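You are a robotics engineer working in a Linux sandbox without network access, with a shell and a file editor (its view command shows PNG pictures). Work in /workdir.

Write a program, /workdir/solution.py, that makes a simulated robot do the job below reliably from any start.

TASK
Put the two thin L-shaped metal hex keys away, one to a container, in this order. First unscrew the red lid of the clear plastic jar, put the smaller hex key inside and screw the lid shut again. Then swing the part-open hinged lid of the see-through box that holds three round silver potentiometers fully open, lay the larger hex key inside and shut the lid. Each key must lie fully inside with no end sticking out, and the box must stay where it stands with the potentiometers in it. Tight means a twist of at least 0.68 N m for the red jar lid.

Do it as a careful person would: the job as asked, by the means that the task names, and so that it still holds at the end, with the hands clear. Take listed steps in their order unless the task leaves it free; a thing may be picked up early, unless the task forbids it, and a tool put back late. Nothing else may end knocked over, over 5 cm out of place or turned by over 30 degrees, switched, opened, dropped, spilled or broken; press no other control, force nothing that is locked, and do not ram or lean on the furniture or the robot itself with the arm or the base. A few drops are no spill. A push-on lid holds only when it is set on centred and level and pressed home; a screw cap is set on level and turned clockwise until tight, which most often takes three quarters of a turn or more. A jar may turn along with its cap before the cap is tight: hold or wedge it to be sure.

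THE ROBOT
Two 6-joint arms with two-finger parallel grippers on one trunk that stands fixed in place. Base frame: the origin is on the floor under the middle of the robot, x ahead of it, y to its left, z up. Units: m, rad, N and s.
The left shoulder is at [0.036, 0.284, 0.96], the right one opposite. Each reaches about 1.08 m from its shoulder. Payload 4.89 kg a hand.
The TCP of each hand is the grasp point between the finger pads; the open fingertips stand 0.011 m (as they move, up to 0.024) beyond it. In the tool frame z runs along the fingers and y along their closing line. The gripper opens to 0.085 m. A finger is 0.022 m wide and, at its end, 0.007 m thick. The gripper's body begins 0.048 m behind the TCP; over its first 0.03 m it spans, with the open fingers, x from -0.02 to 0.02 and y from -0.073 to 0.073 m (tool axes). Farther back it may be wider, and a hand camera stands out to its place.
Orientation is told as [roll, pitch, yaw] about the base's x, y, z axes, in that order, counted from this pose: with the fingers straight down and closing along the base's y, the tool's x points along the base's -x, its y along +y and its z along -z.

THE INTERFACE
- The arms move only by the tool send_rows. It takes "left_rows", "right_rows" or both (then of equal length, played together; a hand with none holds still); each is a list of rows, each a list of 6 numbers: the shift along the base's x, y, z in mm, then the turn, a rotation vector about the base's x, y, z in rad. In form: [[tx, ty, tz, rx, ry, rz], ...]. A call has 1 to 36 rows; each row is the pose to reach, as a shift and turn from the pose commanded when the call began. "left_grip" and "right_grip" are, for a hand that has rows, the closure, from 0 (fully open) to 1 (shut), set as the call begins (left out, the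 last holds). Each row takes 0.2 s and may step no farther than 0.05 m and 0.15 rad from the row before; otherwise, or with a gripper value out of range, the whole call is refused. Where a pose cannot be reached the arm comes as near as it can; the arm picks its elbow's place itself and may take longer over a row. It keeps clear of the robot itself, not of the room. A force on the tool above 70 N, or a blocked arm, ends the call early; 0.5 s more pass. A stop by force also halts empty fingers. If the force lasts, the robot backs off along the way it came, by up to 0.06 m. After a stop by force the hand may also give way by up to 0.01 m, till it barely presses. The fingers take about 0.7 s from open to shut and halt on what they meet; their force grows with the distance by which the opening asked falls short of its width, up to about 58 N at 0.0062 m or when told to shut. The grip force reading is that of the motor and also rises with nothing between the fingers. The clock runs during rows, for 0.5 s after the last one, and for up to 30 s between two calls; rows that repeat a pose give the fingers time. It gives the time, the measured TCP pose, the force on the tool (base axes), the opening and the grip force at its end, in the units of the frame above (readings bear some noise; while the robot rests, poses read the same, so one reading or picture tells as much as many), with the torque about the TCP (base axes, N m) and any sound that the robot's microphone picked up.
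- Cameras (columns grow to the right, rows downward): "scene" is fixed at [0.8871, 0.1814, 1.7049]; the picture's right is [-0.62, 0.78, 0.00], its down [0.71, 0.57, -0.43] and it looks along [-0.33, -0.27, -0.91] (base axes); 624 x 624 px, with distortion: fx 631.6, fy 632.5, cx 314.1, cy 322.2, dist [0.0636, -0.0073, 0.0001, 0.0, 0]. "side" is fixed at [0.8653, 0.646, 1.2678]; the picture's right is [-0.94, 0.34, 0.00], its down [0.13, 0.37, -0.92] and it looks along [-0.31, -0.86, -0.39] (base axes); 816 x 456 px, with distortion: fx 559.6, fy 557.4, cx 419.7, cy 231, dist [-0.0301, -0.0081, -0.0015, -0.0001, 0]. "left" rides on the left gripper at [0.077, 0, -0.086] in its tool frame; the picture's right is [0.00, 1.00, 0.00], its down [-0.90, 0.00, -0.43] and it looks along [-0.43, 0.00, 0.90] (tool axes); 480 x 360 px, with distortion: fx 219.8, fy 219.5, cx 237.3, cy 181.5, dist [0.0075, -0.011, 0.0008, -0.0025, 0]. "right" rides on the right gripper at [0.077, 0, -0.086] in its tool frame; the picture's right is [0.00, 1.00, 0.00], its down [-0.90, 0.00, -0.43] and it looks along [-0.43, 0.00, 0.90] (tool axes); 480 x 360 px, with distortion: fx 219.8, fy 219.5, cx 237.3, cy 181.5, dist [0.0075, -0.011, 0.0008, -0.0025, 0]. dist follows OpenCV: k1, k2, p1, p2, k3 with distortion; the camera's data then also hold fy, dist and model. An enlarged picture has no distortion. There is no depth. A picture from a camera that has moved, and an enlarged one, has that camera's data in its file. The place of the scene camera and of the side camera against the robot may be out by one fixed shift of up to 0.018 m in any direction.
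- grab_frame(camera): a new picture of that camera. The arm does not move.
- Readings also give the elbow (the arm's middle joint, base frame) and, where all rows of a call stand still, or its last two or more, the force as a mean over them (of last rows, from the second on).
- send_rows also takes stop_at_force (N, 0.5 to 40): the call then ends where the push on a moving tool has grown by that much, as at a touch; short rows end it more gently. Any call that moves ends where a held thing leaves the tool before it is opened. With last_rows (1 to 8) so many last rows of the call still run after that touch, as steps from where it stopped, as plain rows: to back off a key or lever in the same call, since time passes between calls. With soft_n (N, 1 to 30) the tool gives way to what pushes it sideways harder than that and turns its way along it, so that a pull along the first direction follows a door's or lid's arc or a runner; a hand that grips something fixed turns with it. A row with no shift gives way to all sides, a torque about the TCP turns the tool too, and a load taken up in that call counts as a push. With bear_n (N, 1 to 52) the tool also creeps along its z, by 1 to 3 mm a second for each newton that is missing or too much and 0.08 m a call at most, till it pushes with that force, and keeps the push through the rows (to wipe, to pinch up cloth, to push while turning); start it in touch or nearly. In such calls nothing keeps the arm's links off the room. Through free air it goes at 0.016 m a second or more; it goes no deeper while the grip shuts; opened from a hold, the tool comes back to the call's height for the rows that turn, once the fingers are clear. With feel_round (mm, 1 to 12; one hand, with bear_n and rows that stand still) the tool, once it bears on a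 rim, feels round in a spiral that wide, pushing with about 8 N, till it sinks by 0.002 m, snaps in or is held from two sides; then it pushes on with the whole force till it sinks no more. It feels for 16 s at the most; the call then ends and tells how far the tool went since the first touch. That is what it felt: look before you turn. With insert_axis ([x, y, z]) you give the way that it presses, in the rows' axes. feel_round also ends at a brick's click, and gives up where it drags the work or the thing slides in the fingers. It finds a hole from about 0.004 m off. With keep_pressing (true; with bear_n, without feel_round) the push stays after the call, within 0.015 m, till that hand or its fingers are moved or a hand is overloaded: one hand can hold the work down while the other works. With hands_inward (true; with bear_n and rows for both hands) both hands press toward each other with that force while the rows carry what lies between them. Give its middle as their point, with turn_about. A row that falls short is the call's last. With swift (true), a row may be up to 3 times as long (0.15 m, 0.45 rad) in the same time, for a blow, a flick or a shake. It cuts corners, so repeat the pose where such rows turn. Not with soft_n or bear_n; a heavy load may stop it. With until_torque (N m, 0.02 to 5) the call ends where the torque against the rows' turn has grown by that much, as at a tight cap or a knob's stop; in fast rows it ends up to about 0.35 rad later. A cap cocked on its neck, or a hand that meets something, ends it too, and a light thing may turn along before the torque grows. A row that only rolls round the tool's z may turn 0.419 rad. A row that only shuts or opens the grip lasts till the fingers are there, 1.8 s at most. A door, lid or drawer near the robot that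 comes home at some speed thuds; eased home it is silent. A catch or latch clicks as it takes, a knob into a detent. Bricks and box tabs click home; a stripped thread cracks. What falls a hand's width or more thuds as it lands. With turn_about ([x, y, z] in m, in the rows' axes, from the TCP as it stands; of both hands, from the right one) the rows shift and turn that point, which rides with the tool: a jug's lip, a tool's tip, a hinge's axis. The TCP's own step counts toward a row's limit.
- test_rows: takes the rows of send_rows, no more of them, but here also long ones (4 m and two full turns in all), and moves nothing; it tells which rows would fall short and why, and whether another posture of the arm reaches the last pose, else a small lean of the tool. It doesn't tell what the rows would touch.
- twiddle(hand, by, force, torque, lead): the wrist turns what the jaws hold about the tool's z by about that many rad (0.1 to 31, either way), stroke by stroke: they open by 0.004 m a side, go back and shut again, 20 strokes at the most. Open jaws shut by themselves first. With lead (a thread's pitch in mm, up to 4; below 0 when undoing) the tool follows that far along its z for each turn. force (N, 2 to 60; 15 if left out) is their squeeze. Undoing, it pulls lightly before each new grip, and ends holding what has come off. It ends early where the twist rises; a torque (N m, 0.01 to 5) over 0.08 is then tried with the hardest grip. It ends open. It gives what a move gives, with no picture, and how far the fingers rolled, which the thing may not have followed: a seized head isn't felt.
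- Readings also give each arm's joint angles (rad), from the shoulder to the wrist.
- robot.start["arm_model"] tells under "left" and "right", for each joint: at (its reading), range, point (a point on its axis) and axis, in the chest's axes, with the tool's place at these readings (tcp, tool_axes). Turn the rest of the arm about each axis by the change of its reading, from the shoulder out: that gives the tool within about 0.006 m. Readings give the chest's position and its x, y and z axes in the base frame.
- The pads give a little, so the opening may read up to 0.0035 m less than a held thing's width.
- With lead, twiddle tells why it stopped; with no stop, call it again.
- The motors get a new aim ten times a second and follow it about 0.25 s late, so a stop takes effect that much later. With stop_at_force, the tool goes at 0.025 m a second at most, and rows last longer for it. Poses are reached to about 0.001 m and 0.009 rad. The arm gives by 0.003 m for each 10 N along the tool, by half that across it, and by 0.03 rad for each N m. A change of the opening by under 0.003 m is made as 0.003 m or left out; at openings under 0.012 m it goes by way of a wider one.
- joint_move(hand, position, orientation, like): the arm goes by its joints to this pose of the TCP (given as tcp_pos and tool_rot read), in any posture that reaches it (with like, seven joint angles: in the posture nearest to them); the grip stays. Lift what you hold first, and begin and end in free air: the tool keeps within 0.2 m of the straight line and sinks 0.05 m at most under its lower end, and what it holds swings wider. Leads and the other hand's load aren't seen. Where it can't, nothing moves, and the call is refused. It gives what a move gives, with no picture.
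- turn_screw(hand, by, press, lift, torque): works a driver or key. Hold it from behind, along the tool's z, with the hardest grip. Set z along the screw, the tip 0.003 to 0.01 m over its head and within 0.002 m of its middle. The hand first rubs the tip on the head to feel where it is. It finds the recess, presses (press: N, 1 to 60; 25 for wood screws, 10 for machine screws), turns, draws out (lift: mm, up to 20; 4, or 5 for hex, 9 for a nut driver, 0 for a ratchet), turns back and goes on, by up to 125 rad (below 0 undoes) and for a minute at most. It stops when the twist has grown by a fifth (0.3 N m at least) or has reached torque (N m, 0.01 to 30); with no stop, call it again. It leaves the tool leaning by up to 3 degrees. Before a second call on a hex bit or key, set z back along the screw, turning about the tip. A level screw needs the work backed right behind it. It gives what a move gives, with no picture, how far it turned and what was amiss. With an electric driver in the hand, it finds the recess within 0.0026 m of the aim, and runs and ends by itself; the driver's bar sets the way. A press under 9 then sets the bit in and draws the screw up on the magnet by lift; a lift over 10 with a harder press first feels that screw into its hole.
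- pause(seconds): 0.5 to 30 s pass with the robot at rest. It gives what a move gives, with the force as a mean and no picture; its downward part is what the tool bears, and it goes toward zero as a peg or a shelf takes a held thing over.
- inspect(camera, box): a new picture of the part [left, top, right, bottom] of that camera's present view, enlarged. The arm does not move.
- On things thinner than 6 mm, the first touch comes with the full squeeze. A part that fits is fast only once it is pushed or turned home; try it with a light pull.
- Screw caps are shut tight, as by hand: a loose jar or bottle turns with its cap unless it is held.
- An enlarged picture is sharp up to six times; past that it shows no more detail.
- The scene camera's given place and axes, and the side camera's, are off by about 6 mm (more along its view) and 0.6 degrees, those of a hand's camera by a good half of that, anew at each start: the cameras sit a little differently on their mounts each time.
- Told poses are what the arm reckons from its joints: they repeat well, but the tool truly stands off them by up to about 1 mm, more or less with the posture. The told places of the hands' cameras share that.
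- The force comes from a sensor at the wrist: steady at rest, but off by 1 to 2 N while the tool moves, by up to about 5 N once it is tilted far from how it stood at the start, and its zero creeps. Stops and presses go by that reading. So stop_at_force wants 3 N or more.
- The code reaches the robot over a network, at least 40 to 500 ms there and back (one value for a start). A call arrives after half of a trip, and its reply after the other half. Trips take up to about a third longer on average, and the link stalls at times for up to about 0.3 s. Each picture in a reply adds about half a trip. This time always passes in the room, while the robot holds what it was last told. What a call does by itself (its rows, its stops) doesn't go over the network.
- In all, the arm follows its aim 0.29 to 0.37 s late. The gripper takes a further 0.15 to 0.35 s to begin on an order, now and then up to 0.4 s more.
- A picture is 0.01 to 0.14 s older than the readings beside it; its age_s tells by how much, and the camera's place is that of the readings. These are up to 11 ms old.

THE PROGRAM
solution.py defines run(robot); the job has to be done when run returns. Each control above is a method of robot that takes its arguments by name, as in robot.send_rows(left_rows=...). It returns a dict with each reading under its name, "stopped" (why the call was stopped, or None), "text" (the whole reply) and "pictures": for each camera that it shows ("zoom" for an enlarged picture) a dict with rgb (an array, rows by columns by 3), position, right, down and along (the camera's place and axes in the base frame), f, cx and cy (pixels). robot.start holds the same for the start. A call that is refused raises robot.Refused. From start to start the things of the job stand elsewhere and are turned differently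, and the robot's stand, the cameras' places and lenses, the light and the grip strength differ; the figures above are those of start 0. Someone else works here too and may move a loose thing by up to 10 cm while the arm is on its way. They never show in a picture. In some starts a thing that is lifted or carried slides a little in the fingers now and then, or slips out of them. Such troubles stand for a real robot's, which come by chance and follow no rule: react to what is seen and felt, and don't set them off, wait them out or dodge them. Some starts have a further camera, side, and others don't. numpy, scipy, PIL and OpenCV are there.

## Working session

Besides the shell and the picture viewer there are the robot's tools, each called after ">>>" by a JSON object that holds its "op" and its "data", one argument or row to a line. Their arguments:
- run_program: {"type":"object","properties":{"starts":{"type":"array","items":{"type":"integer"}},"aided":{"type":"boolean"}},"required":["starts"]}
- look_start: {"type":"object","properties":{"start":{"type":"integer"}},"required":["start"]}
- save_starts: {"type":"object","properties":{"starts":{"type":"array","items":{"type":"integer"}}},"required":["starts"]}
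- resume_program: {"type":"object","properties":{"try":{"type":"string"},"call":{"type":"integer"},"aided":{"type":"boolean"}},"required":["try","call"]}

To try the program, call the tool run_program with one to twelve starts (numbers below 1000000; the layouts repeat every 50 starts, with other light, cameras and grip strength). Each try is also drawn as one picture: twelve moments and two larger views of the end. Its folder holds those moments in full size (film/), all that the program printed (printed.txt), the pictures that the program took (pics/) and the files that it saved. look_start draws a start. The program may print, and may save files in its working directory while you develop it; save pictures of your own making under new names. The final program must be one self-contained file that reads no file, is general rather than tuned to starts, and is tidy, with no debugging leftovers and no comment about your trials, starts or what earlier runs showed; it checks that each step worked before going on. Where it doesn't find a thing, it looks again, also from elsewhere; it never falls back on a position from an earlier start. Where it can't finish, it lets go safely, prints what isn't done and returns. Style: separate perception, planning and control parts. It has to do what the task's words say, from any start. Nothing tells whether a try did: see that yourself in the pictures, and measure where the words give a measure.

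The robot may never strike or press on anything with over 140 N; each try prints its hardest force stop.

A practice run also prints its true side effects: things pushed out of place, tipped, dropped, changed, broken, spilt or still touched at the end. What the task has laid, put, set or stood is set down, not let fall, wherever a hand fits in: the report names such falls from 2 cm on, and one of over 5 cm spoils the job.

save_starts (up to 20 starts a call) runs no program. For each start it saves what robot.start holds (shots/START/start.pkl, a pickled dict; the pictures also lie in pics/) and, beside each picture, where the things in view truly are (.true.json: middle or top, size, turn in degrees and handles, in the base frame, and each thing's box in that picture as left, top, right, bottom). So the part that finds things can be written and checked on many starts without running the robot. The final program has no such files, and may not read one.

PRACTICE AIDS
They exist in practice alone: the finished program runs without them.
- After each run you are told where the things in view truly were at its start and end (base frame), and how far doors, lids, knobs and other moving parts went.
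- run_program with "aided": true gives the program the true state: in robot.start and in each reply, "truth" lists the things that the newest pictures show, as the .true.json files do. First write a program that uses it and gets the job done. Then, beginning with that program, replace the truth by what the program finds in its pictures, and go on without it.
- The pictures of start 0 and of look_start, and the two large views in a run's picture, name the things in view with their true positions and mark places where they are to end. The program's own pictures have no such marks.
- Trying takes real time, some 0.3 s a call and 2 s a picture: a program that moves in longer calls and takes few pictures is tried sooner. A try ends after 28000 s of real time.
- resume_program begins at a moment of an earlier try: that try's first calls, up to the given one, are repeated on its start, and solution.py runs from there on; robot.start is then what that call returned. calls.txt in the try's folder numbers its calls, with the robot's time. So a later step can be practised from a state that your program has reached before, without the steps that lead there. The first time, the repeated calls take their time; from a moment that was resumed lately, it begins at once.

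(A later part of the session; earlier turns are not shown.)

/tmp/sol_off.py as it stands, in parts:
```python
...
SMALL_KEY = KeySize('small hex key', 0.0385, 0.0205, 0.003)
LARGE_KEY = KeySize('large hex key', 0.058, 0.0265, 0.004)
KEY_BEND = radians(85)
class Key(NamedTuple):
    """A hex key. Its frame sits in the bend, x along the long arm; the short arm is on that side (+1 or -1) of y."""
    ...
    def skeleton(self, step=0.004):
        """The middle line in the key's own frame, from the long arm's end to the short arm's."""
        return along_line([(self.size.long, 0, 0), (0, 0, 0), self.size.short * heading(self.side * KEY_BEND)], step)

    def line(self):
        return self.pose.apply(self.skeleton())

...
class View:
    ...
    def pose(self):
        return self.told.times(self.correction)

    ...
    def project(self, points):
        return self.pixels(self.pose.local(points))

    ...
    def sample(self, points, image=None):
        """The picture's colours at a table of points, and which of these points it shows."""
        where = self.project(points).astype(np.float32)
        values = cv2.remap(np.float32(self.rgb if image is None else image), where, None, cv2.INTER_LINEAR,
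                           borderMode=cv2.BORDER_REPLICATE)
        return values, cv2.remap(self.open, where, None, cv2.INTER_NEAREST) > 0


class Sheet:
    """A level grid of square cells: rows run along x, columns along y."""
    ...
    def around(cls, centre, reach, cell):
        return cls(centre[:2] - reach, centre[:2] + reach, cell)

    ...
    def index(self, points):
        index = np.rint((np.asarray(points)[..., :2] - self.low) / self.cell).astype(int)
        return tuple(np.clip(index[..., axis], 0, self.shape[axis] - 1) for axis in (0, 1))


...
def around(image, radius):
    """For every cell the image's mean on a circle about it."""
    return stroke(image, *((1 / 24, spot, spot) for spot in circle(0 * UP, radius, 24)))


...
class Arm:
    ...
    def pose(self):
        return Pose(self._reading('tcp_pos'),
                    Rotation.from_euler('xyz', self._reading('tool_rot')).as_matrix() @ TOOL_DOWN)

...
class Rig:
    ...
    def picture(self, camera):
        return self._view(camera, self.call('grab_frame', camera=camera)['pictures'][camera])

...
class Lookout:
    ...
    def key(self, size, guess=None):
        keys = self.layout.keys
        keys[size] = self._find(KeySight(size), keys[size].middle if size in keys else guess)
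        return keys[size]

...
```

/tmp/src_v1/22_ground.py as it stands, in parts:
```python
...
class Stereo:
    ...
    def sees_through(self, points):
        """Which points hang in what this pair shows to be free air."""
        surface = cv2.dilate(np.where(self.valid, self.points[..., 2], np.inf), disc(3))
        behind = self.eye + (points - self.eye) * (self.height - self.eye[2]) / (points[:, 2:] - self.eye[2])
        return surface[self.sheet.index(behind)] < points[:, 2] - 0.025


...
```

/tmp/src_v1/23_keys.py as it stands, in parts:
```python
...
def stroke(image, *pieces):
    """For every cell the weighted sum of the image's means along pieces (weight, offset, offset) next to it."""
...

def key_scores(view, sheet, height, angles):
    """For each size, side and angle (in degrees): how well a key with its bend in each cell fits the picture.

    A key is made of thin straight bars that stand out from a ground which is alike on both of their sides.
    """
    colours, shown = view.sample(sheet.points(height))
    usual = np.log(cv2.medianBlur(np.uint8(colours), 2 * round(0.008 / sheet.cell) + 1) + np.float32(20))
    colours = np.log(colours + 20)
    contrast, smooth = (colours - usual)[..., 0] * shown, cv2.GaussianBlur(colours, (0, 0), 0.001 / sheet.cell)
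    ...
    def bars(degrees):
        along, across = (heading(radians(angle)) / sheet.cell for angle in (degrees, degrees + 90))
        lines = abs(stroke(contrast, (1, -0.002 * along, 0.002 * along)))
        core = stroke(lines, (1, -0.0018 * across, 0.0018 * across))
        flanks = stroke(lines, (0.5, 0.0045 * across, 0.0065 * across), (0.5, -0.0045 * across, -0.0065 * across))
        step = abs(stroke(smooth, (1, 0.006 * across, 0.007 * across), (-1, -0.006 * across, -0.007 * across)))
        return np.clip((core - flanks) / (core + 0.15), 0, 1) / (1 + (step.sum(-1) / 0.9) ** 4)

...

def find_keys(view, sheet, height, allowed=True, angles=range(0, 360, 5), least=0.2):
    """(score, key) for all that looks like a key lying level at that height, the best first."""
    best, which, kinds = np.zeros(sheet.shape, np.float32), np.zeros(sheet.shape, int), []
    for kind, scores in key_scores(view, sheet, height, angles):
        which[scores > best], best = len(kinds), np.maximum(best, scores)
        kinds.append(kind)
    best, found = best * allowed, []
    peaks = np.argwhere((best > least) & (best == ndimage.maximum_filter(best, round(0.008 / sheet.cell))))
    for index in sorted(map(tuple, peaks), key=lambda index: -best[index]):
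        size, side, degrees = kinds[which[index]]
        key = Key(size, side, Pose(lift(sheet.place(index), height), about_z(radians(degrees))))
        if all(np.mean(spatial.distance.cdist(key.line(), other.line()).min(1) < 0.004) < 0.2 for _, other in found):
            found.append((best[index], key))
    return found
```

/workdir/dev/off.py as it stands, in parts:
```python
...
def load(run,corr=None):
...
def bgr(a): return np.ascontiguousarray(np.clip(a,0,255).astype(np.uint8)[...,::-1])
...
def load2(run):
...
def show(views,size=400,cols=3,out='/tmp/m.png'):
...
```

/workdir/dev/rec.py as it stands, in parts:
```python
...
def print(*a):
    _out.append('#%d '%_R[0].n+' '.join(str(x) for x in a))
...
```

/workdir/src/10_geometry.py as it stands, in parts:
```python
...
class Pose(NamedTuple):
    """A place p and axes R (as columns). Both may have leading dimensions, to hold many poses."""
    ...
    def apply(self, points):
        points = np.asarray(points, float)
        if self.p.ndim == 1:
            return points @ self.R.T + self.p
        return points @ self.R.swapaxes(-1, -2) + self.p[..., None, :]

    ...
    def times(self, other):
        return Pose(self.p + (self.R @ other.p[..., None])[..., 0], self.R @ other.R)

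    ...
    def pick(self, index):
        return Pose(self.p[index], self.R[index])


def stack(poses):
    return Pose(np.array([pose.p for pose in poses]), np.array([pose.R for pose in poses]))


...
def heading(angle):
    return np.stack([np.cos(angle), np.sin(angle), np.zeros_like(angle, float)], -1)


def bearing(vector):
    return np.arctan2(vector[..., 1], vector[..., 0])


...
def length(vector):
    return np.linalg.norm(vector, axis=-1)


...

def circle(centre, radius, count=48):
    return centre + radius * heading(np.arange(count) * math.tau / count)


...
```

View /tmp/m.png

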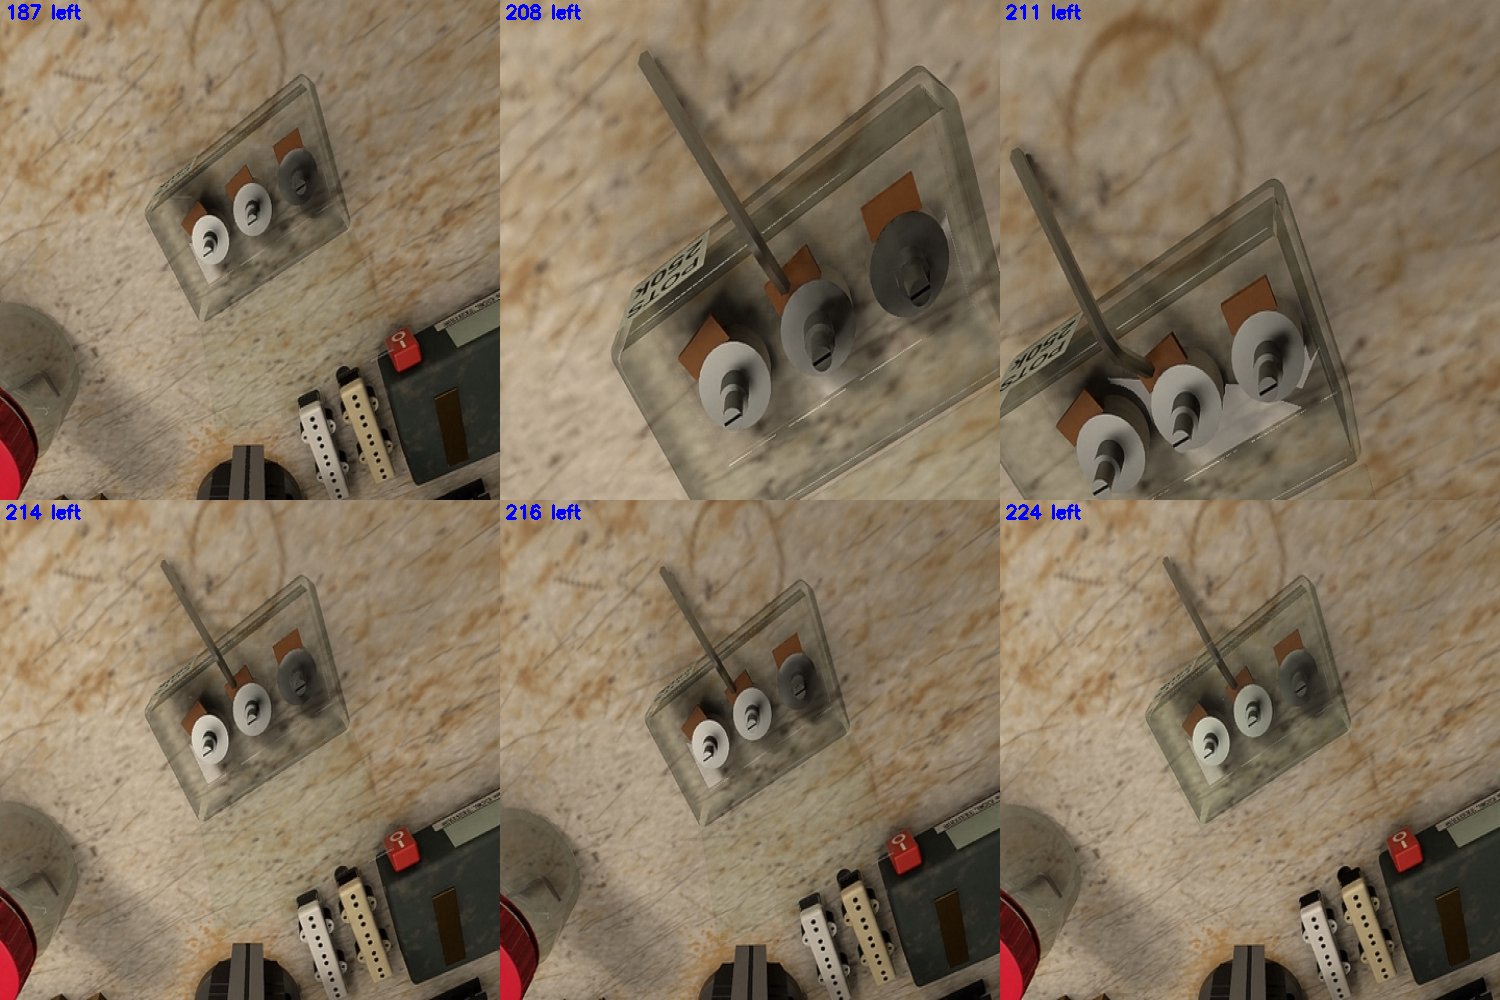

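```bash
cd /workdir && cat dev/slips.py; cat dev/rec.py; cat dev/build.py; python dev/slips.py 2>&1 | tail -60
```

```text
import sys,pickle,glob,os,numpy as np
from scipy.spatial.transform import Rotation
np.set_printoptions(precision=1,suppress=True)
for run in sys.argv[1:]:
    if '_' not in run: run=os.path.basename(sorted(glob.glob(f'/workdir/runs/*_start{run}'))[-1])
    log,ex=pickle.load(open(f'/workdir/runs/{run}/log.pkl','rb'))
    for i,e in enumerate(log):
        st=e['state']
        if e['name']=='send_rows' and st.get('stopped') and 'left the tool' in st['stopped']:
            side='left' if 'left_rows' in e['kw'] else 'right'
            print(run,e['call'],e['tag'].split('/')[1:3],st['stopped'][:18],'of',e['kw'][side+'_rows'][0],'tcp',1000*np.array(st[side+'_tcp_pos']),'w',st[side+'_width'],'dt',round(st['t']-log[i-1]['state']['t'],1))
            for n in('small hex key','large hex key','red jar lid'):
                seq=[tuple(round(1000*x) for x in f['truth'][n]['centre'])+(f['truth'][n].get('tilt'),) if n in f['truth'] else None for f in log[i-1:i+4]]
                if len(set(s for s in seq if s))>1: print('    ',n,seq)

# ---- development wrapper (never part of the final file) ----
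import pickle as _pk, traceback as _tb, builtins as _bi
_out=[]
def print(*a):
    _out.append('#%d '%_R[0].n+' '.join(str(x) for x in a))
_R=[None]
class _Rec:
    def __init__(s, robot):
        s._r=robot; s.Refused=robot.Refused; s.start={k:v for k,v in robot.start.items() if k!='truth'}; s.truth={}; s.log=[]; s.state={}; s.n=0; s.tag=None; _R[0]=s
        s._see('start',{},robot.start)
    def _see(s,name,kw,o):
        for x in o.get('truth') or []:
            n=x['name']
            if n in ('volume potentiometer','potentiometer shaft'): continue
            s.truth[n]=x
        s.state.update({k:v for k,v in o.items() if k not in('pictures','truth','text')})
        import sys
        f=sys._getframe(); st=[]
        while f:
            if f.f_code.co_name not in('call','_see','_send','<listcomp>','<genexpr>','<module>','run','__init__','_run') and f.f_globals is globals(): st.append(f.f_code.co_name)
            f=f.f_back
        keep=name in('inspect','grab_frame','start')
        s.log.append(dict(call=s.n,name=name,kw={k:(v if 'rows' not in k else (len(v),v[-1])) for k,v in kw.items()},state={k:v for k,v in s.state.items() if k!='arm_model'},truth=dict(s.truth),tag='/'.join(st[::-1]),text=o.get('text','')[:1500],
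             pictures={c:{k:(v if k!='rgb' else cv2.imencode('.jpg',v,[1,97,cv2.IMWRITE_JPEG_SAMPLING_FACTOR,cv2.IMWRITE_JPEG_SAMPLING_FACTOR_444])[1]) for k,v in p.items()} for c,p in (o.get('pictures') or {}).items() if keep}))
    def __getattr__(s,name):
        f=getattr(s._r,name)
        def call(**kw):
            s.n+=1
            o=f(**kw); s._see(name,kw,o); return {k:v for k,v in o.items() if k!='truth'}
        return call
_run=run; _cal=calibrate; _extra={}
def calibrate(*a):
    r=_cal(*a); _extra['corr']={k:tuple(v) for k,v in r[0].items()}; _extra['height']=r[1]; return r
_Ground=Ground.__init__
def _gi(s,*a):
    _Ground(s,*a); _extra['ground']={k:(tuple(v) if k=='_front_edge' else np.copy(v)) for k,v in s.__dict__.items() if k!='sheet'}
Ground.__init__=_gi
def run(robot):
    r=_Rec(robot)
    try: _run(r)
    except Exception:
        _out.append(_tb.format_exc()); _bi.print('CRASH',_out[-1][-400:])
    finally:
        _pk.dump((r.log,_extra),open('log.pkl','wb')); open('out.txt','w').write('\n'.join(_out)+'\n')
import sys
def build(names,out='/workdir/solution.py',extra=()):
    parts=[open(f'/workdir/src/{n}.py').read().strip('\n') for n in names]+[open(f'/workdir/dev/{n}.py').read().strip('\n') for n in extra]
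    s=''
    for i,p in enumerate(parts): s+=p+'\n\n\n'
    s=s.rstrip('\n')+'\n'
    if not extra and out: s=''.join(l for l in s.splitlines(True) if not l.rstrip().endswith('#dev'))
    if out: open(out,'w').write(s)
    return s
if __name__=='__main__':
    import glob,os
    names=sorted(os.path.basename(f)[:-3] for f in glob.glob('/workdir/src/*.py'))
    s=build(names,extra=sys.argv[1:]); compile(s,'solution.py','exec'); print(len(s.split('\n')),'lines')
```

```bash
cd /workdir && cat dev/mock.py; cat dev/world.py
```

```text
# kinematic stand-in for the robot and the sights: tests planners and control flow offline
exec(open('/workdir/dev/world.py').read())
import traceback,builtins
SLIP=float(os.environ.get('SLIP',0)); MOVE=os.environ.get('MOVE'); VERB=os.environ.get('V')
class Mock:
    class Refused(Exception): pass
    def __init__(s,n):
        rig,s.T=world(n%50); s.start=rig.robot.start; s.r={k:v for k,v in s.start.items() if k!='pictures'}; s.rng=np.random.default_rng(n)
        s.P={k:a.pose for k,a in rig.arms.items()}; s.chain={k:a.chain for k,a in rig.arms.items()}; s.w={'left':0.085,'right':0.085}; s.held={'left':None,'right':None}
        T=s.T; T.lid=T.jar+SHUT_JAR_HEIGHT*UP; s.turned=4.7; s.n=0; s.tq=0; s.inside={}; s.rows=0; s.move_at=s.rng.integers(15,100) if MOVE else -1; s.carry=[]
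    def out(s,stopped=None):
        s.n+=1
        for k,p in s.P.items():
            s.r[k+'_tcp_pos']=p.p; s.r[k+'_tool_rot']=Rotation.from_matrix(p.R@TOOL_DOWN).as_euler('xyz'); s.r[k+'_width']=s.w[k]; s.r[k+'_ft_torque']=[0,0,s.tq]
        return {**s.r,'stopped':stopped,'text':''}
    def joint_move(s,hand,position,orientation,like):
        s.P[hand]=Pose(np.array(position),Rotation.from_euler('xyz',orientation).as_matrix()@TOOL_DOWN); return s.out()
    def fall(s,size,scatter=0):
        T=s.T; key=T.keys.pop(size)
        for _ in range(50):
            d=lift(s.rng.normal(size=2)*scatter,0.0); m=key.middle+d
            if apart(m,T.jar)<0.03 or (abs(T.box.pose.local(m)[:2])<BOX_HALF).all(): s.inside[size]=key; s.drop=key.middle[2]-0.86; return
            floor=T.lid[2] if T.lid is not None and not T.jar_covered and apart(m,T.lid)<LID_RADIUS else 0.86
            k2=key._replace(pose=Pose(lift(key.pose.p+d,floor+size.thick/2),about_z(bearing(key.pose.R[:,0])+s.rng.normal()*scatter*30)))
            if not scatter or T.relief().room(k2.line()+0.004*UP,0.002)>0: break
        T.keys[size]=k2
    def move_jar(s):
        T=s.T
        for _ in range(200):
            d=s.rng.uniform(0.05,0.1)*heading(s.rng.uniform(0,7)); c=T.jar+d
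            if T.ground.inset(c)>0.06 and T.relief(('jar',)).room(circle(c+0.02*UP*0,0.04)+0.0151*UP*0+0.0105*UP,0.01)>0 and all(apart(p.p,c)>0.1 or p.p[2]>1.0 for p in s.P.values()):
                if T.jar_covered: T.lid=T.lid+d
                T.jar=c; print('MOVED',s.n,c.round(3)); return
    def send_rows(s,**kw):
        k='left' if 'left_rows' in kw else 'right'; rows=np.array(kw[k+'_rows']); T=s.T; p0=s.P[k]; stopped=None; s.rows+=len(rows)
        if 0<s.move_at<=s.n and len(rows)>8 and 'jar' not in s.held.values() and not any(a.flipped and apart(a.pose.p,T.jar)<0.06 for a in JOB[0].mover.arms): s.move_jar(); s.move_at=-1
        assert 1<=len(rows)<=36,len(rows)
        R=[turn(r[3:]) for r in np.vstack([np.zeros(6),rows])]
        assert length(np.diff(np.vstack([np.zeros(3),rows[:,:3]]),axis=0)).max()<=50
        for a,b in zip(R,R[1:]):
            v=turn_vector(b@a.T); assert length(v)<=0.15 or (length(np.cross(v,p0.R[:,2]))<0.003 and length(v)<0.419),v
        if k+'_grip' in kw:
            w=(1-kw[k+'_grip'])*0.085; h=s.held[k]
            if w>s.w[k] and h:
                s.held[k]=None; s.tq=0
                if isinstance(h,tuple) and isinstance(h[0],KeySize): s.fall(h[0])
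            elif w<s.w[k]:
                if p0.R[2,2]>-0.5 and apart(p0.p,T.jar)<0.008: w=0.0796; s.held[k]='jar'
                elif length(p0.p-T.lid)<0.008: w=0.073; s.held[k]=('lid',T.lid-p0.p)
                elif w==0:
                    for size,key in T.keys.items():
                        q=p0.local(key.pose.apply(key.skeleton(0.001)))
                        if ((abs(q[:,0])<0.011)&(abs(q[:,1])<s.w[k]/2)&(q[:,2]<fingertip(0.003)+0.001)&(q[:,2]>-0.01)).any():
                            ways=[key.pose.R@heading(a) for a in(0.,KEY_BEND)]; sk=min((wrap(2*(bearing(p0.R[:,1])+math.pi/2-bearing(x)))/2 for x in ways),key=abs)
                            c=key.line()[abs(p0.local(key.line())[:,:2]).sum(1).argmin()]
                            kp=Pose(c+about_z(sk)@(key.pose.p-c),about_z(sk)@key.pose.R)
                            w=size.thick; s.held[k]=(size,p0.inverse().times(kp))
            s.w[k]=w
        h=s.held[k]; iskey=isinstance(h,tuple) and isinstance(h[0],KeySize)
        slip=s.rng.integers(len(rows)) if iskey and len(rows)>8 and 'stop_at_force' not in kw and s.rng.random()<SLIP*(0.2 if p0.inverse().times(T.keys[h[0]].pose).R[2,0]**2>0.3 else 1) else -1
        rel=T.relief(('flap','jar' if 'jar' in s.held.values() or apart(p0.p,T.jar)<0.075 else '','lid',*T.keys)); skin=hand_points(s.w[k]); worst=1
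        for i,r in enumerate(rows):
            p=Pose(p0.p+r[:3]/1000,turn(r[3:])@p0.R); pts=p.apply(skin)
            if 'stop_at_force' in kw:
                low=pts[:,2].min(); floor=0.86
                if h and h[0]=='lid': low=p.p[2]+h[1][2]-LID_HEIGHT; floor=0.86+(0.0735 if apart(p.p,T.jar)<0.01 else 0)
                elif apart(p.p,T.box.pose.p)<0.04 and not h and T.box.angle<0.1: floor=0.898
                elif T.lid is not None and not T.jar_covered and s.w[k]<0.03:
                    on=apart(pts,T.lid)<LID_RADIUS
                    if on.any() and pts[on,2].min()<T.lid[2]: low,floor=pts[on,2].min(),T.lid[2]
                if low<floor and r[2]<0: p=p.shifted((floor-low)*UP); stopped='touch'
            else:
                room=min(rel.room(np.vstack([pts]+([p.times(h[1]).apply(T.keys[h[0]].skeleton())] if iskey else [])),0.0),pts[:,2].min()-0.859); worst=min(worst,room)
            if s.chain[k].solve(p,JOB[0].mover.arms[k=='right'].flipped if JOB else False)[1]<-0.02 and JOB: print('UNREACH',s.n,p.p.round(3))
            if h and h[0]=='lid' and apart(p.p,T.jar)<0.01 and p.p[2]<0.96:
                d=-turn_vector(p.R@s.P[k].R.T)[2]; s.turned=max(0,s.turned+d); s.tq=max(0,(s.turned-4.7)*20)*(d>=0)
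                if 'until_torque' in kw and s.tq>0.5: stopped='tight'; s.turned=4.72
            s.P[k]=p
            if iskey: T.keys[h[0]]=T.keys[h[0]]._replace(pose=p.times(h[1])); s.carry.append((h[0].name[0],*T.keys[h[0]].middle))
            if i==slip: s.fall(h[0],0.015); s.held[k]=h=None; s.w[k]=0.0; stopped='left the tool'
            if stopped: break
        if worst<0: print('BUMP',s.n,round(worst,3),[f.name for f in traceback.extract_stack()][-9:-4])
        if h and h[0]=='lid': T.lid=p.p+h[1]
        if VERB: builtins.print(s.n,k,len(rows),(1000*p.p).round(0),round(1000*s.w[k]),stopped or '',[f.name for f in traceback.extract_stack()][-9:-3])
        return s.out(stopped)
PF=Job.push_flap; JI=Job.__init__; JOB=[]
def ji(self,*a): JI(self,*a); JOB[:]=[self]
Job.__init__=ji
class FV:
    def __init__(s,c): s.camera=c
def patch(m):
    T=m.T; g=globals(); JOB.clear()
    def sv(rig):
        for arm in rig.arms.values():
            arm.set_opening(0.02)
            for pose in [park_pose(arm)]+survey_poses(arm)+[park_pose(arm)]: arm.follow(thinned(sweep(arm,pose),0.04))
        return T.ground
    m.pics=0
    def cu(self,c,*a): m.pics+=1; return FV(c)
    g['survey']=sv; Rig.close_up=cu
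    def truth(sight):
        if sight is JAR: return Round(T.lid,True) if T.jar_covered else Round(T.jar+RING_HEIGHT*UP,False)
        if sight is LOOSE_LID: return None if T.jar_covered else Round(T.lid,True)
        if sight is BOX: return T.box
        return T.keys.get(sight.size)
    def place(f): return f.centre if isinstance(f,Round) else f.pose.p if isinstance(f,Box) else f.middle
    def spots(self,sight,views): f=truth(sight); return [] if f is None else [lift(place(f),0.86)]
    def measure(sight,view,p,layout): f=truth(sight); return f if f is not None and apart(place(f),p)<0.025 else None
    RoundSight.measure=BoxSight.measure=KeySight.measure=measure
    g['still_there']=lambda view,top: bool(min(apart(top,T.jar),apart(top,T.lid))<0.005)
    g['changed_area']=lambda a,b,pose,half: 4e-4*((LARGE_KEY if half is BOX_HALF else SMALL_KEY) in m.inside)
    def pf(self,arm,poses):
        PF(self,arm,poses); T.box=T.box._replace(angle=FLAP_OPEN if poses[-1].p[0]>poses[0].p[0] else 0.0)
    Job.push_flap=pf; Lookout._spots=spots
if __name__=='__main__':
  for n in (map(int,sys.argv[1:]) if sys.argv[1:] else range(50)):
    m=Mock(n); patch(m); t=time.time(); lines=[]
    print=lambda *a: (lines.append(' '.join(map(str,a))),VERB and builtins.print(*a))
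    try: run(m); res=''
    except Exception as e: res=traceback.format_exc()[-700:]
    builtins.print(n,m.n,'calls',m.pics,'pics',m.rows,'rows %.0fs'%(time.time()-t),len(m.inside),res,[l[:110] for l in lines if any(w in l for w in('rouble','ot done','BUMP','UNREACH','MOVED')) and 'left the tool' not in l][:6] or '',flush=True)
# offline world for planner tests: truth layouts + a recorded ground shifted along
exec(open('/workdir/dev/off.py').read())
import json,copy
def base_ground():
    if os.path.exists('/tmp/ground.pkl'): 
        d=pickle.load(open('/tmp/ground.pkl','rb')); g=Ground.__new__(Ground); g.__dict__.update(d); g.sheet=Sheet(*WORK_AREA,0.004); return g
    cal=pickle.load(open('/tmp/cal.pkl','rb')); run='013_start33'
    corr={c:Pose(*v) for c,v in cal[run][0].items()}
    V=load(run,corr); S=[v for v in V if v.tag=='survey']; g=Ground((S[0:2],S[3:5],S[5:7]),cal[run][1])
    g.strike(np.array([0.82,-0.17]),0.06); g.strike(np.array([0.82,0.03]),0.08); g.height=0.86; g.bare|=(g.tops==0)&(apart(g.sheet.points(0),[0.82,-0.07])<0.18)&(g.inset(g.sheet.points(0))>0)&(g.sheet.points(0)[...,0]<0.92)
    d=dict(g.__dict__); d.pop('sheet'); d['_front_edge']=tuple(d['_front_edge']); pickle.dump(d,open('/tmp/ground.pkl','wb')); return g
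G0=base_ground()
class FakeRobot:
    def __init__(s,st): s.start=st
def world(s):
    st=pickle.load(open(f'/workdir/shots/{s}/start.pkl','rb')); T={}
    for f in glob.glob(f'/workdir/shots/{s}/pics/*.true.json'):
        for t in json.load(open(f))['things']: T[t['name']]=t
    J=lift(T['plastic jar']['centre'],0.86); d=J[:2]-[0.82,-0.17]
    g=copy.copy(G0); sh=np.round(d/0.004).astype(int); g.tops=np.roll(G0.tops,sh,(0,1)); g.bare=np.roll(G0.bare,sh,(0,1)); g._front_edge=(0,G0._front_edge[1]+d[0]); g.tops[:30]=0
    L=Layout(g); L.jar=J; L.box=Box(Pose(lift(T['clear parts box']['centre'],0.86),np.eye(3)),radians(49.7),np.array([[0.003,y,0] for y in(-POT_PITCH,0,POT_PITCH)]))
    for size,off in((SMALL_KEY,(14.5,6.5)),(LARGE_KEY,(22.7,8))):
        t=T[size.name]; R=about_z(radians(t['yaw']+147)); L.keys[size]=Key(size,1,Pose(lift(np.array(t['centre'])-R@np.array([*off,0])/1000,0.86+size.thick/2),R))
    return Rig(FakeRobot(st)),L
```

```bash
cd /workdir && python dev/slips.py $(ls runs | grep -E '^0(1[4-9]|2)') 2>&1 | cut -c1-230 | tail -60
```

```text
018_start1 101 ['stow_small_key', 'go'] stopped in row 11  of 14 tcp [ 861.1 -211.7 1001.7] w 0.0 dt 2.9
     small hex key [(767, -249, 887, 1), (806, -267, 863, 2), (806, -267, 862, 0), (806, -267, 862, 0), (806, -267, 862, 0)]
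018_start1 164 ['stow_small_key', 'go'] stopped in row 14  of 15 tcp [ 873.6 -211.6  986.3] w 0.0 dt 3.4
     small hex key [(747, -234, 887, 0), (863, -201, 882, 89), (863, -201, 882, 89), (863, -201, 882, 89), (863, -201, 882, 89)]
018_start10 77 ['open_jar', 'lay_lid_aside'] stopped in row 15  of 16 tcp [ 846.7 -312.   906.2] w 0.044 dt 3.6
     red jar lid [(870, -171, 978, 0), (848, -313, 869, 0), (848, -313, 869, 0), (848, -313, 869, 0), (849, -313, 869, 0)]
018_start10 163 ['recover', 'free_hand'] stopped in row 15  of 15 tcp [792.3 -87.  908.8] w 0.0 dt 4.2
     small hex key [(863, -171, 960, 1), (781, -84, 862, 180)]
018_start2 102 ['recover', 'free_hand'] stopped in row 6 ( of 17 tcp [ 775.5 -217.  1003.9] w 0.0 dt 1.9
     small hex key [(815, -170, 959, 1), (799, -270, 862, 180)]
     red jar lid [(810, -323, 869, 0), (811, -324, 869, 0)]
018_start3 104 ['stow_small_key', 'take_key'] stopped in row 14  of 24 tcp [ 711.5  -70.7 1137.7] w 0.0 dt 3.4
     small hex key [(740, -78, 1133, 19), (463, -464, 32, 87), (-92, -789, 8, 90), (-92, -789, 8, 90), (-92, -789, 8, 90)]
018_start4 106 ['stow_small_key', 'go'] stopped in row 17  of 23 tcp [ 780.2 -122.3 1004.4] w 0.0 dt 4.1
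     small hex key [(775, 92, 887, 0), (846, -51, 862, 0), (846, -51, 862, 0), (846, -51, 862, 0), (846, -51, 862, 0)]
018_start4 187 ['stow_small_key', 'go'] stopped in row 4 ( of 15 tcp [ 836.9 -104.6  953.7] w 0.0 dt 1.6
     small hex key [(831, -111, 887, 0), (847, -94, 862, 180), (847, -94, 862, 180), (847, -94, 862, 180), (847, -94, 862, 180)]
018_start4 203 ['stow_small_key', 'go'] stopped in row 6 ( of 16 tcp [840.1 -98.7 996.5] w 0.0 dt 1.9
     small hex key [(849, -93, 887, 180), (858, -94, 862, 180), (858, -94, 862, 180), (858, -94, 862, 180), (858, -94, 862, 180)]
018_start6 199 ['stow_small_key', 'go'] stopped in row 14  of 14 tcp [ 763.1 -165.7  982.1] w 0.0 dt 3.2
     small hex key [(848, -102, 887, 0), (778, -182, 875, 49), (783, -186, 866, 0), (783, -186, 866, 0), (783, -186, 866, 0)]
018_start7 100 ['stow_small_key', 'take_key'] stopped in row 6 ( of 6 tcp [ 697.2 -284.7  908.7] w 0.0 dt 1.8
     small hex key [(699, -290, 862, 0), (697, -293, 862, 0), (697, -293, 862, 0), (697, -293, 862, 0), (697, -293, 862, 0)]
018_start7 161 ['stow_small_key', 'go'] stopped in row 8 ( of 15 tcp [ 739.2 -271.6 1002.7] w 0.0 dt 2.4
     small hex key [(712, -292, 887, 0), (713, -292, 862, 0), (713, -292, 862, 0), (713, -292, 862, 0), (713, -292, 862, 0)]
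018_start7 186 ['recover', 'free_hand'] stopped in row 4 ( of 4 tcp [ 704.6 -291.5  891.7] w 0.0 dt 1.9
     small hex key [(711, -291, 888, 0), (712, -292, 862, 0), (712, -292, 862, 0), (712, -292, 862, 0), (712, -292, 862, 0)]
018_start9 165 ['recover', 'free_hand'] stopped in row 10  of 14 tcp [ 748.5 -248.2  966.5] w 0.0 dt 2.6
     small hex key [(819, -175, 961, 0), (597, -497, 626, 119)]
019_start1 168 [] stopped in row 6 ( of 6 tcp [ 790.4 -322.3  896.5] w 0.0 dt 1.6
     small hex key [(785, -288, 874, 0), (788, -296, 862, 0), (788, -296, 862, 0), (788, -296, 862, 0), (788, -296, 862, 0)]
019_start1 260 [] stopped in row 6 ( of 6 tcp [ 801.  -348.3  896.5] w 0.0 dt 1.9
     small hex key [(796, -314, 874, 0), (797, -332, 862, 0), (797, -332, 862, 0), (797, -332, 862, 0), (797, -332, 862, 0)]
019_start7 72 ['free_hand', 'lay_key_aside'] stopped in row 7 ( of 9 tcp [ 713.1 -313.4  909.4] w 0.0028 dt 2.2
     small hex key [(718, -308, 885, 1), (715, -315, 862, 0), (715, -315, 862, 0), (715, -315, 862, 0), (715, -315, 862, 0)]
020_start4 103 ['pinch', 'nudge'] stopped in row 6 ( of 6 tcp [765.5 105.6 909.1] w 0.0 dt 1.9
     small hex key [(776, 92, 862, 1), (773, 93, 862, 0), (773, 93, 862, 0), (773, 93, 862, 0), (773, 93, 862, 0)]
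020_start4 120 ['_travel', 'follow'] stopped in row 6 ( of 24 tcp [753.9  87.6 998.6] w 0.0 dt 2.8
     small hex key [(774, 94, 887, 0), (703, 67, 862, 180), (703, 67, 862, 180), (703, 67, 862, 180), (703, 67, 862, 180)]
020_start4 143 ['_travel', 'follow'] stopped in row 5 ( of 24 tcp [703.2  60.1 974.2] w 0.0 dt 2.6
     small hex key [(704, 66, 887, 179), (710, 46, 868, 90), (710, 46, 868, 90), (710, 46, 868, 90), (710, 46, 868, 90)]
020_start7 100 ['_travel', 'follow'] stopped in row 4 ( of 13 tcp [ 700.4 -288.8  956.7] w 0.0 dt 2.4
     small hex key [(699, -291, 887, 2), (670, -325, 862, 0), (670, -325, 862, 0), (670, -325, 862, 0), (670, -325, 862, 0)]
020_start7 188 ['_travel', 'follow'] stopped in row 6 ( of 23 tcp [ 809.1 -328.4  994.9] w 0.0 dt 1.9
     small hex key [(791, -346, 895, 0), (819, -290, 862, 180), (819, -290, 862, 180), (819, -290, 862, 180), (819, -290, 862, 180)]
022_start1 203 ['stow_large_key', 'go'] stopped in row 13  of 21 tcp [813.1 -27.7 928.7] w 0.0 dt 4.2
     large hex key [(746, -4, 888, 0), (794, -30, 862, 180), (794, -30, 862, 180), (794, -30, 862, 180), (794, -30, 862, 180)]
022_start2 204 ['stow_large_key', 'go'] stopped in row 4 ( of 8 tcp [796.2  19.3 937.2] w 0.0 dt 1.6
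     large hex key [(785, -3, 915, 0), (781, 22, 879, 79), (781, 22, 879, 79), (781, 22, 879, 79), (781, 22, 879, 79)]
022_start9 107 ['stow_small_key', 'lay_down'] stopped in row 9 ( of 9 tcp [ 842.8 -355.4  917.9] w 0.0 dt 2.1
     small hex key [(819, -324, 897, 0), (840, -353, 880, 0), (840, -353, 880, 0), (840, -353, 880, 0), (840, -353, 880, 0)]
```

```bash
cd /workdir && cp -r src /tmp/src_v22 && cp -r src dev/src_v22 && python - <<'E'
import re
p='src/23_keys.py'; s=open(p).read()
a=s.index('def key_scores'); b=s.index('def find_keys')
new='''class Bars:
    """The thin straight bars that a view shows against a level plane, such as the arms of a key.

    A bar stands out from a ground which is alike on both of its sides.
    """

    def __init__(self, view, sheet, height):
        self.eye, self.sheet, self.height = view.pose.p, sheet, height
        colours, shown = view.sample(sheet.points(height))
        usual = np.log(cv2.medianBlur(np.uint8(colours), 2 * round(0.008 / sheet.cell) + 1) + np.float32(20))
        colours = np.log(colours + 20)
        self._contrast = (colours - usual)[..., 0] * shown
        self._smooth = cv2.GaussianBlur(colours, (0, 0), 0.001 / sheet.cell)

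    def running(self, degrees):
        """For every cell, from 0 to 1: does a bar run through it in that direction?"""
        along, across = (heading(radians(angle)) / self.sheet.cell for angle in (degrees, degrees + 90))
        lines = abs(stroke(self._contrast, (1, -0.002 * along, 0.002 * along)))
        core = stroke(lines, (1, -0.0018 * across, 0.0018 * across))
        flanks = stroke(lines, (0.5, 0.0045 * across, 0.0065 * across), (0.5, -0.0045 * across, -0.0065 * across))
        step = stroke(self._smooth, (1, 0.006 * across, 0.007 * across), (-1, -0.006 * across, -0.007 * across))
        return np.clip((core - flanks) / (core + 0.15), 0, 1) / (1 + (abs(step).sum(-1) / 0.9) ** 4)

    @functools.cached_property
    def _table(self):
        return np.array([self.running(degrees) for degrees in range(0, 180, 10)])

    def at(self, points):
        """Does a bar of any direction show where these points of space do?"""
        return self._table.max(0)[self.sheet.index(seen_against(self.eye, points, self.height))]

    def along(self, points):
        """The same for straight rows of points in space, and a bar that runs along each row."""
        flat = seen_against(self.eye, points, self.height)
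        tens = np.rint(np.degrees(bearing(flat[..., -1:, :] - flat[..., :1, :])) / 10).astype(int)
        return self._table[(tens % len(self._table), *self.sheet.index(flat))]


def both(first, second):
    """A score of two that is low unless each is high."""
    return (first + second) / 4 + np.minimum(first, second) / 2


def key_scores(view, sheet, height, angles):
    """For each size, side and angle (in degrees): how well a level key with its bend in each cell fits the picture."""
    running = functools.cache(Bars(view, sheet, height).running)

    def arm(degrees, reach):
        way, evidence = heading(radians(degrees)) / sheet.cell, running(degrees % 180)
        inner = stroke(evidence, (1, 0.005 * way, 0.6 * reach * way), (-0.5, -0.005 * way, -0.011 * way))
        outer = stroke(evidence, (1, 0.6 * reach * way, (reach - 0.001) * way),
                       (-0.5, (reach + 0.001) * way, (reach + 0.007) * way))
        return both(inner, outer)

    for size, degrees in itertools.product((SMALL_KEY, LARGE_KEY), angles):
        long = arm(degrees, size.long)
        for side in (1, -1):
            short = arm(degrees + side * round(math.degrees(KEY_BEND)), size.short)
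            yield (size, side, degrees), both(long, short) * (size.long / SMALL_KEY.long) ** 0.35


'''
s=s[:a]+new+s[b:]
s+='''

def key_fits(maps, size, poses):
    """How well a key in each of these poses in space fits the bars of several views."""
    def arm(way, reach):
        stations = np.r_[-0.009, -0.006, np.linspace(0.005, reach - 0.001, 12), reach + 0.003, reach + 0.006]
        points = poses.apply(np.outer(stations, way))
        shown = np.array([bars.along(points) for bars in maps])
        shown = (shown.mean(0) + shown.min(0)) / 2
        return shown[..., 2:-2].mean(-1) - 0.15 * shown[..., [0, 1, -2, -1]].sum(-1) * 0.5

    return 0.65 * arm(heading(0.0), size.long) + 0.35 * arm(heading(KEY_BEND), size.short)


def find_key_askew(views, size, foot, reach, height):
    """(score, key) for the best fit of a key that lies anyhow near a place on the bench, up to that height over it."""
    maps = [Bars(view, Sheet.around(foot, 1.8 * reach, 0.0007), foot[2] + 0.02) for view in views]
    sheet, random = Sheet.around(foot, reach, 0.0015), np.random.default_rng(0)
    cloud = np.vstack([sheet.points(foot[2] + rise).reshape(-1, 3) for rise in np.arange(0.001, height, sheet.cell)])
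    cloud = cloud[np.argsort(np.min([bars.at(cloud) for bars in maps], 0))[-3000:]]
    rows = np.linspace(*random.choice(cloud, (2, 60000)), 12, axis=1)
    rows = rows[abs(length(rows[:, -1] - rows[:, 0]) - 0.6 * size.long) < 0.25 * size.long]
    rows = rows[np.argsort(np.min([bars.along(rows) for bars in maps], 0).mean(-1))[-300:]]
    rows = random.choice(rows, 30000)
    ways = rows[:, -1] - rows[:, 0]
    ways /= length(ways)[:, None]
    across = np.cross(ways, random.normal(size=ways.shape))
    across /= length(across)[:, None]
    poses = Pose(rows[:, 0] - random.uniform(0, 0.6 * size.long, (len(rows), 1)) * ways,
                 np.stack([ways, across, np.cross(ways, across)], -1))
    for spread in (1.0, 0.7, 0.5, 0.3, 0.15, 0.0):
        scores = key_fits(maps, size, poses) - (poses.apply(Key(size, 1, None).skeleton())[..., 2].min(-1) < foot[2])
        best = poses.pick(np.repeat(np.argsort(-scores)[:round(1 + 200 * spread)], 25))
        wobble = spread * random.normal(size=(2, len(best.p), 3))
        poses = best.times(Pose(wobble[0] * (0.003, 0.0012, 0.0012),
                                Rotation.from_rotvec(wobble[1] * (0.3, 0.04, 0.04)).as_matrix()))
    return scores.max(), Key(size, 1, poses.pick(0))
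'''
open(p,'w').write(s)
p='src/10_geometry.py'; s=open(p).read()
s=s.replace('''def circle(centre''','''def seen_against(eye, points, height):
    """Where on a level plane these points appear to an eye."""
    return eye + (points - eye) * (height - eye[2]) / (points[..., 2:] - eye[2])


def circle(centre''')
open(p,'w').write(s)
p='src/22_ground.py'; s=open(p).read()
s=s.replace('''        behind = self.eye + (points - self.eye) * (self.height - self.eye[2]) / (points[:, 2:] - self.eye[2])
        return surface[self.sheet.index(behind)] < points[:, 2] - 0.025''','''        return surface[self.sheet.index(seen_against(self.eye, points, self.height))] < points[:, 2] - 0.025''')
open(p,'w').write(s)
E
cat > dev/ask.py <<'E'
def drawkey(v,key,col=(0,255,0)):
    im=bgr(v.rgb) if not hasattr(v,'im') else v.im
    px=v.project(key.line())
    for a in px: cv2.circle(im,tuple(np.int32(a)),2,col,-1)
    return im
E
python - <<'E'
exec(open('dev/off.py').read()); exec(open('dev/ask.py').read())
V,L=load2('022_start2')
vs=[V[c] for c in (208,211,214)]
t=time.time(); sc,key=find_key_askew(vs,LARGE_KEY,np.array([0.80,0.02,L.ground.height]),0.07,0.06); print(time.time()-t,sc,key.line()[[0,15,-1]])
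show([drawkey(v,key) for v in vs],500,3)
E
```

```text
0.6072535514831543 0.42731673 [[ 0.8122  0.0109  0.9196]
 [ 0.8253  0.0013  0.8639]
 [ 0.838  -0.0201  0.873 ]]
```

View /tmp/m.png

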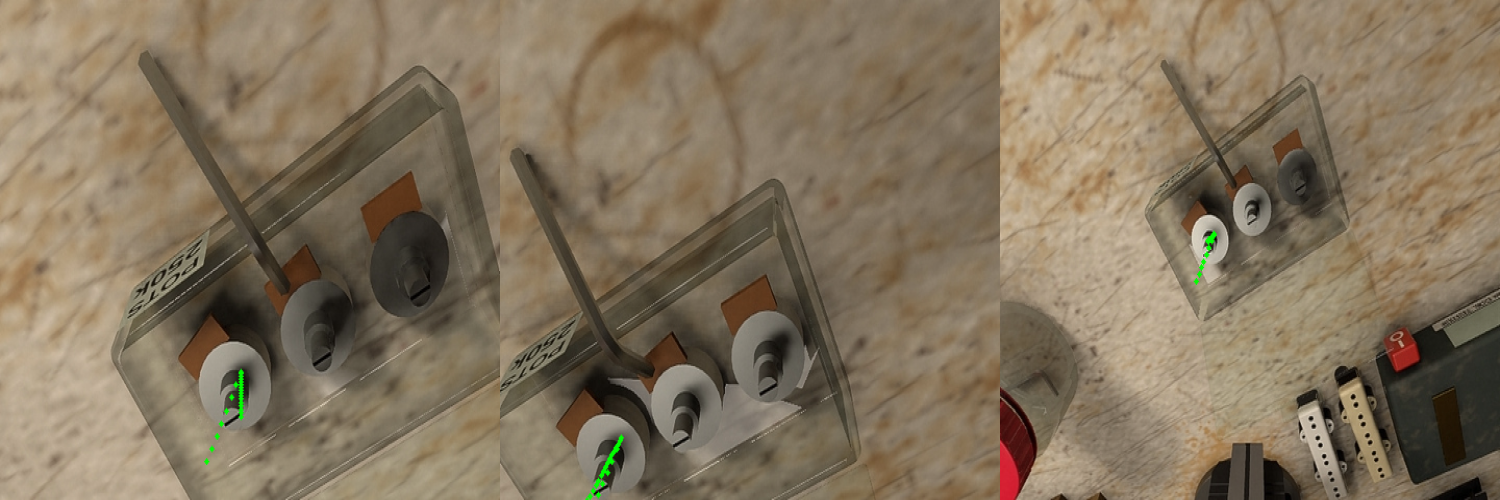

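```bash
cd /workdir && python - <<'E'
import pickle,glob,numpy as np
W={'s':[],'l':[]}
for f in sorted(glob.glob('runs/022*/log.pkl')+glob.glob('runs/018*/log.pkl')+glob.glob('runs/020*/log.pkl')):
    log,ex=pickle.load(open(f,'rb'))
    for e in log:
        if 'set_opening' in e['tag'] and ('take_key' in e['tag'] or 'pinch' in e['tag']):
            side='left' if 'left_rows' in e['kw'] else 'right'
            if e['kw'].get(side+'_grip')==1: W['l' if 'large' in e['tag'] else 's'].append(round(1000*e['state'][side+'_width'],1))
print(W)
E
```

```text
{'s': [3.6, 3.6, 3.6, 3.6, 3.5, 3.5, 3.5, 3.5, 3.5, 3.5, 3.6, 3.6, 3.6, 3.6, 3.6, 3.5, 3.5, 3.5, 3.5, 3.5, 3.5, 3.5, 3.5, 3.5, 3.5, 3.6, 3.6, 3.6, 3.6, 3.6, 3.5, 3.5, 3.5, 3.5, 3.5, 3.7, 3.7, 3.7, 3.7, 3.6, 3.6, 3.6, 3.6, 3.6, 3.6, 3.6, 3.6, 3.6, 3.6, 3.6, 3.6, 3.6, 3.5, 3.5, 3.5, 3.5, 3.5, 3.5, 3.6, 3.6, 3.7, 3.7, 3.7], 'l': [4.4, 4.6, 4.4, 4.4, 4.3, 4.3, 4.6, 4.4, 4.4]}
```

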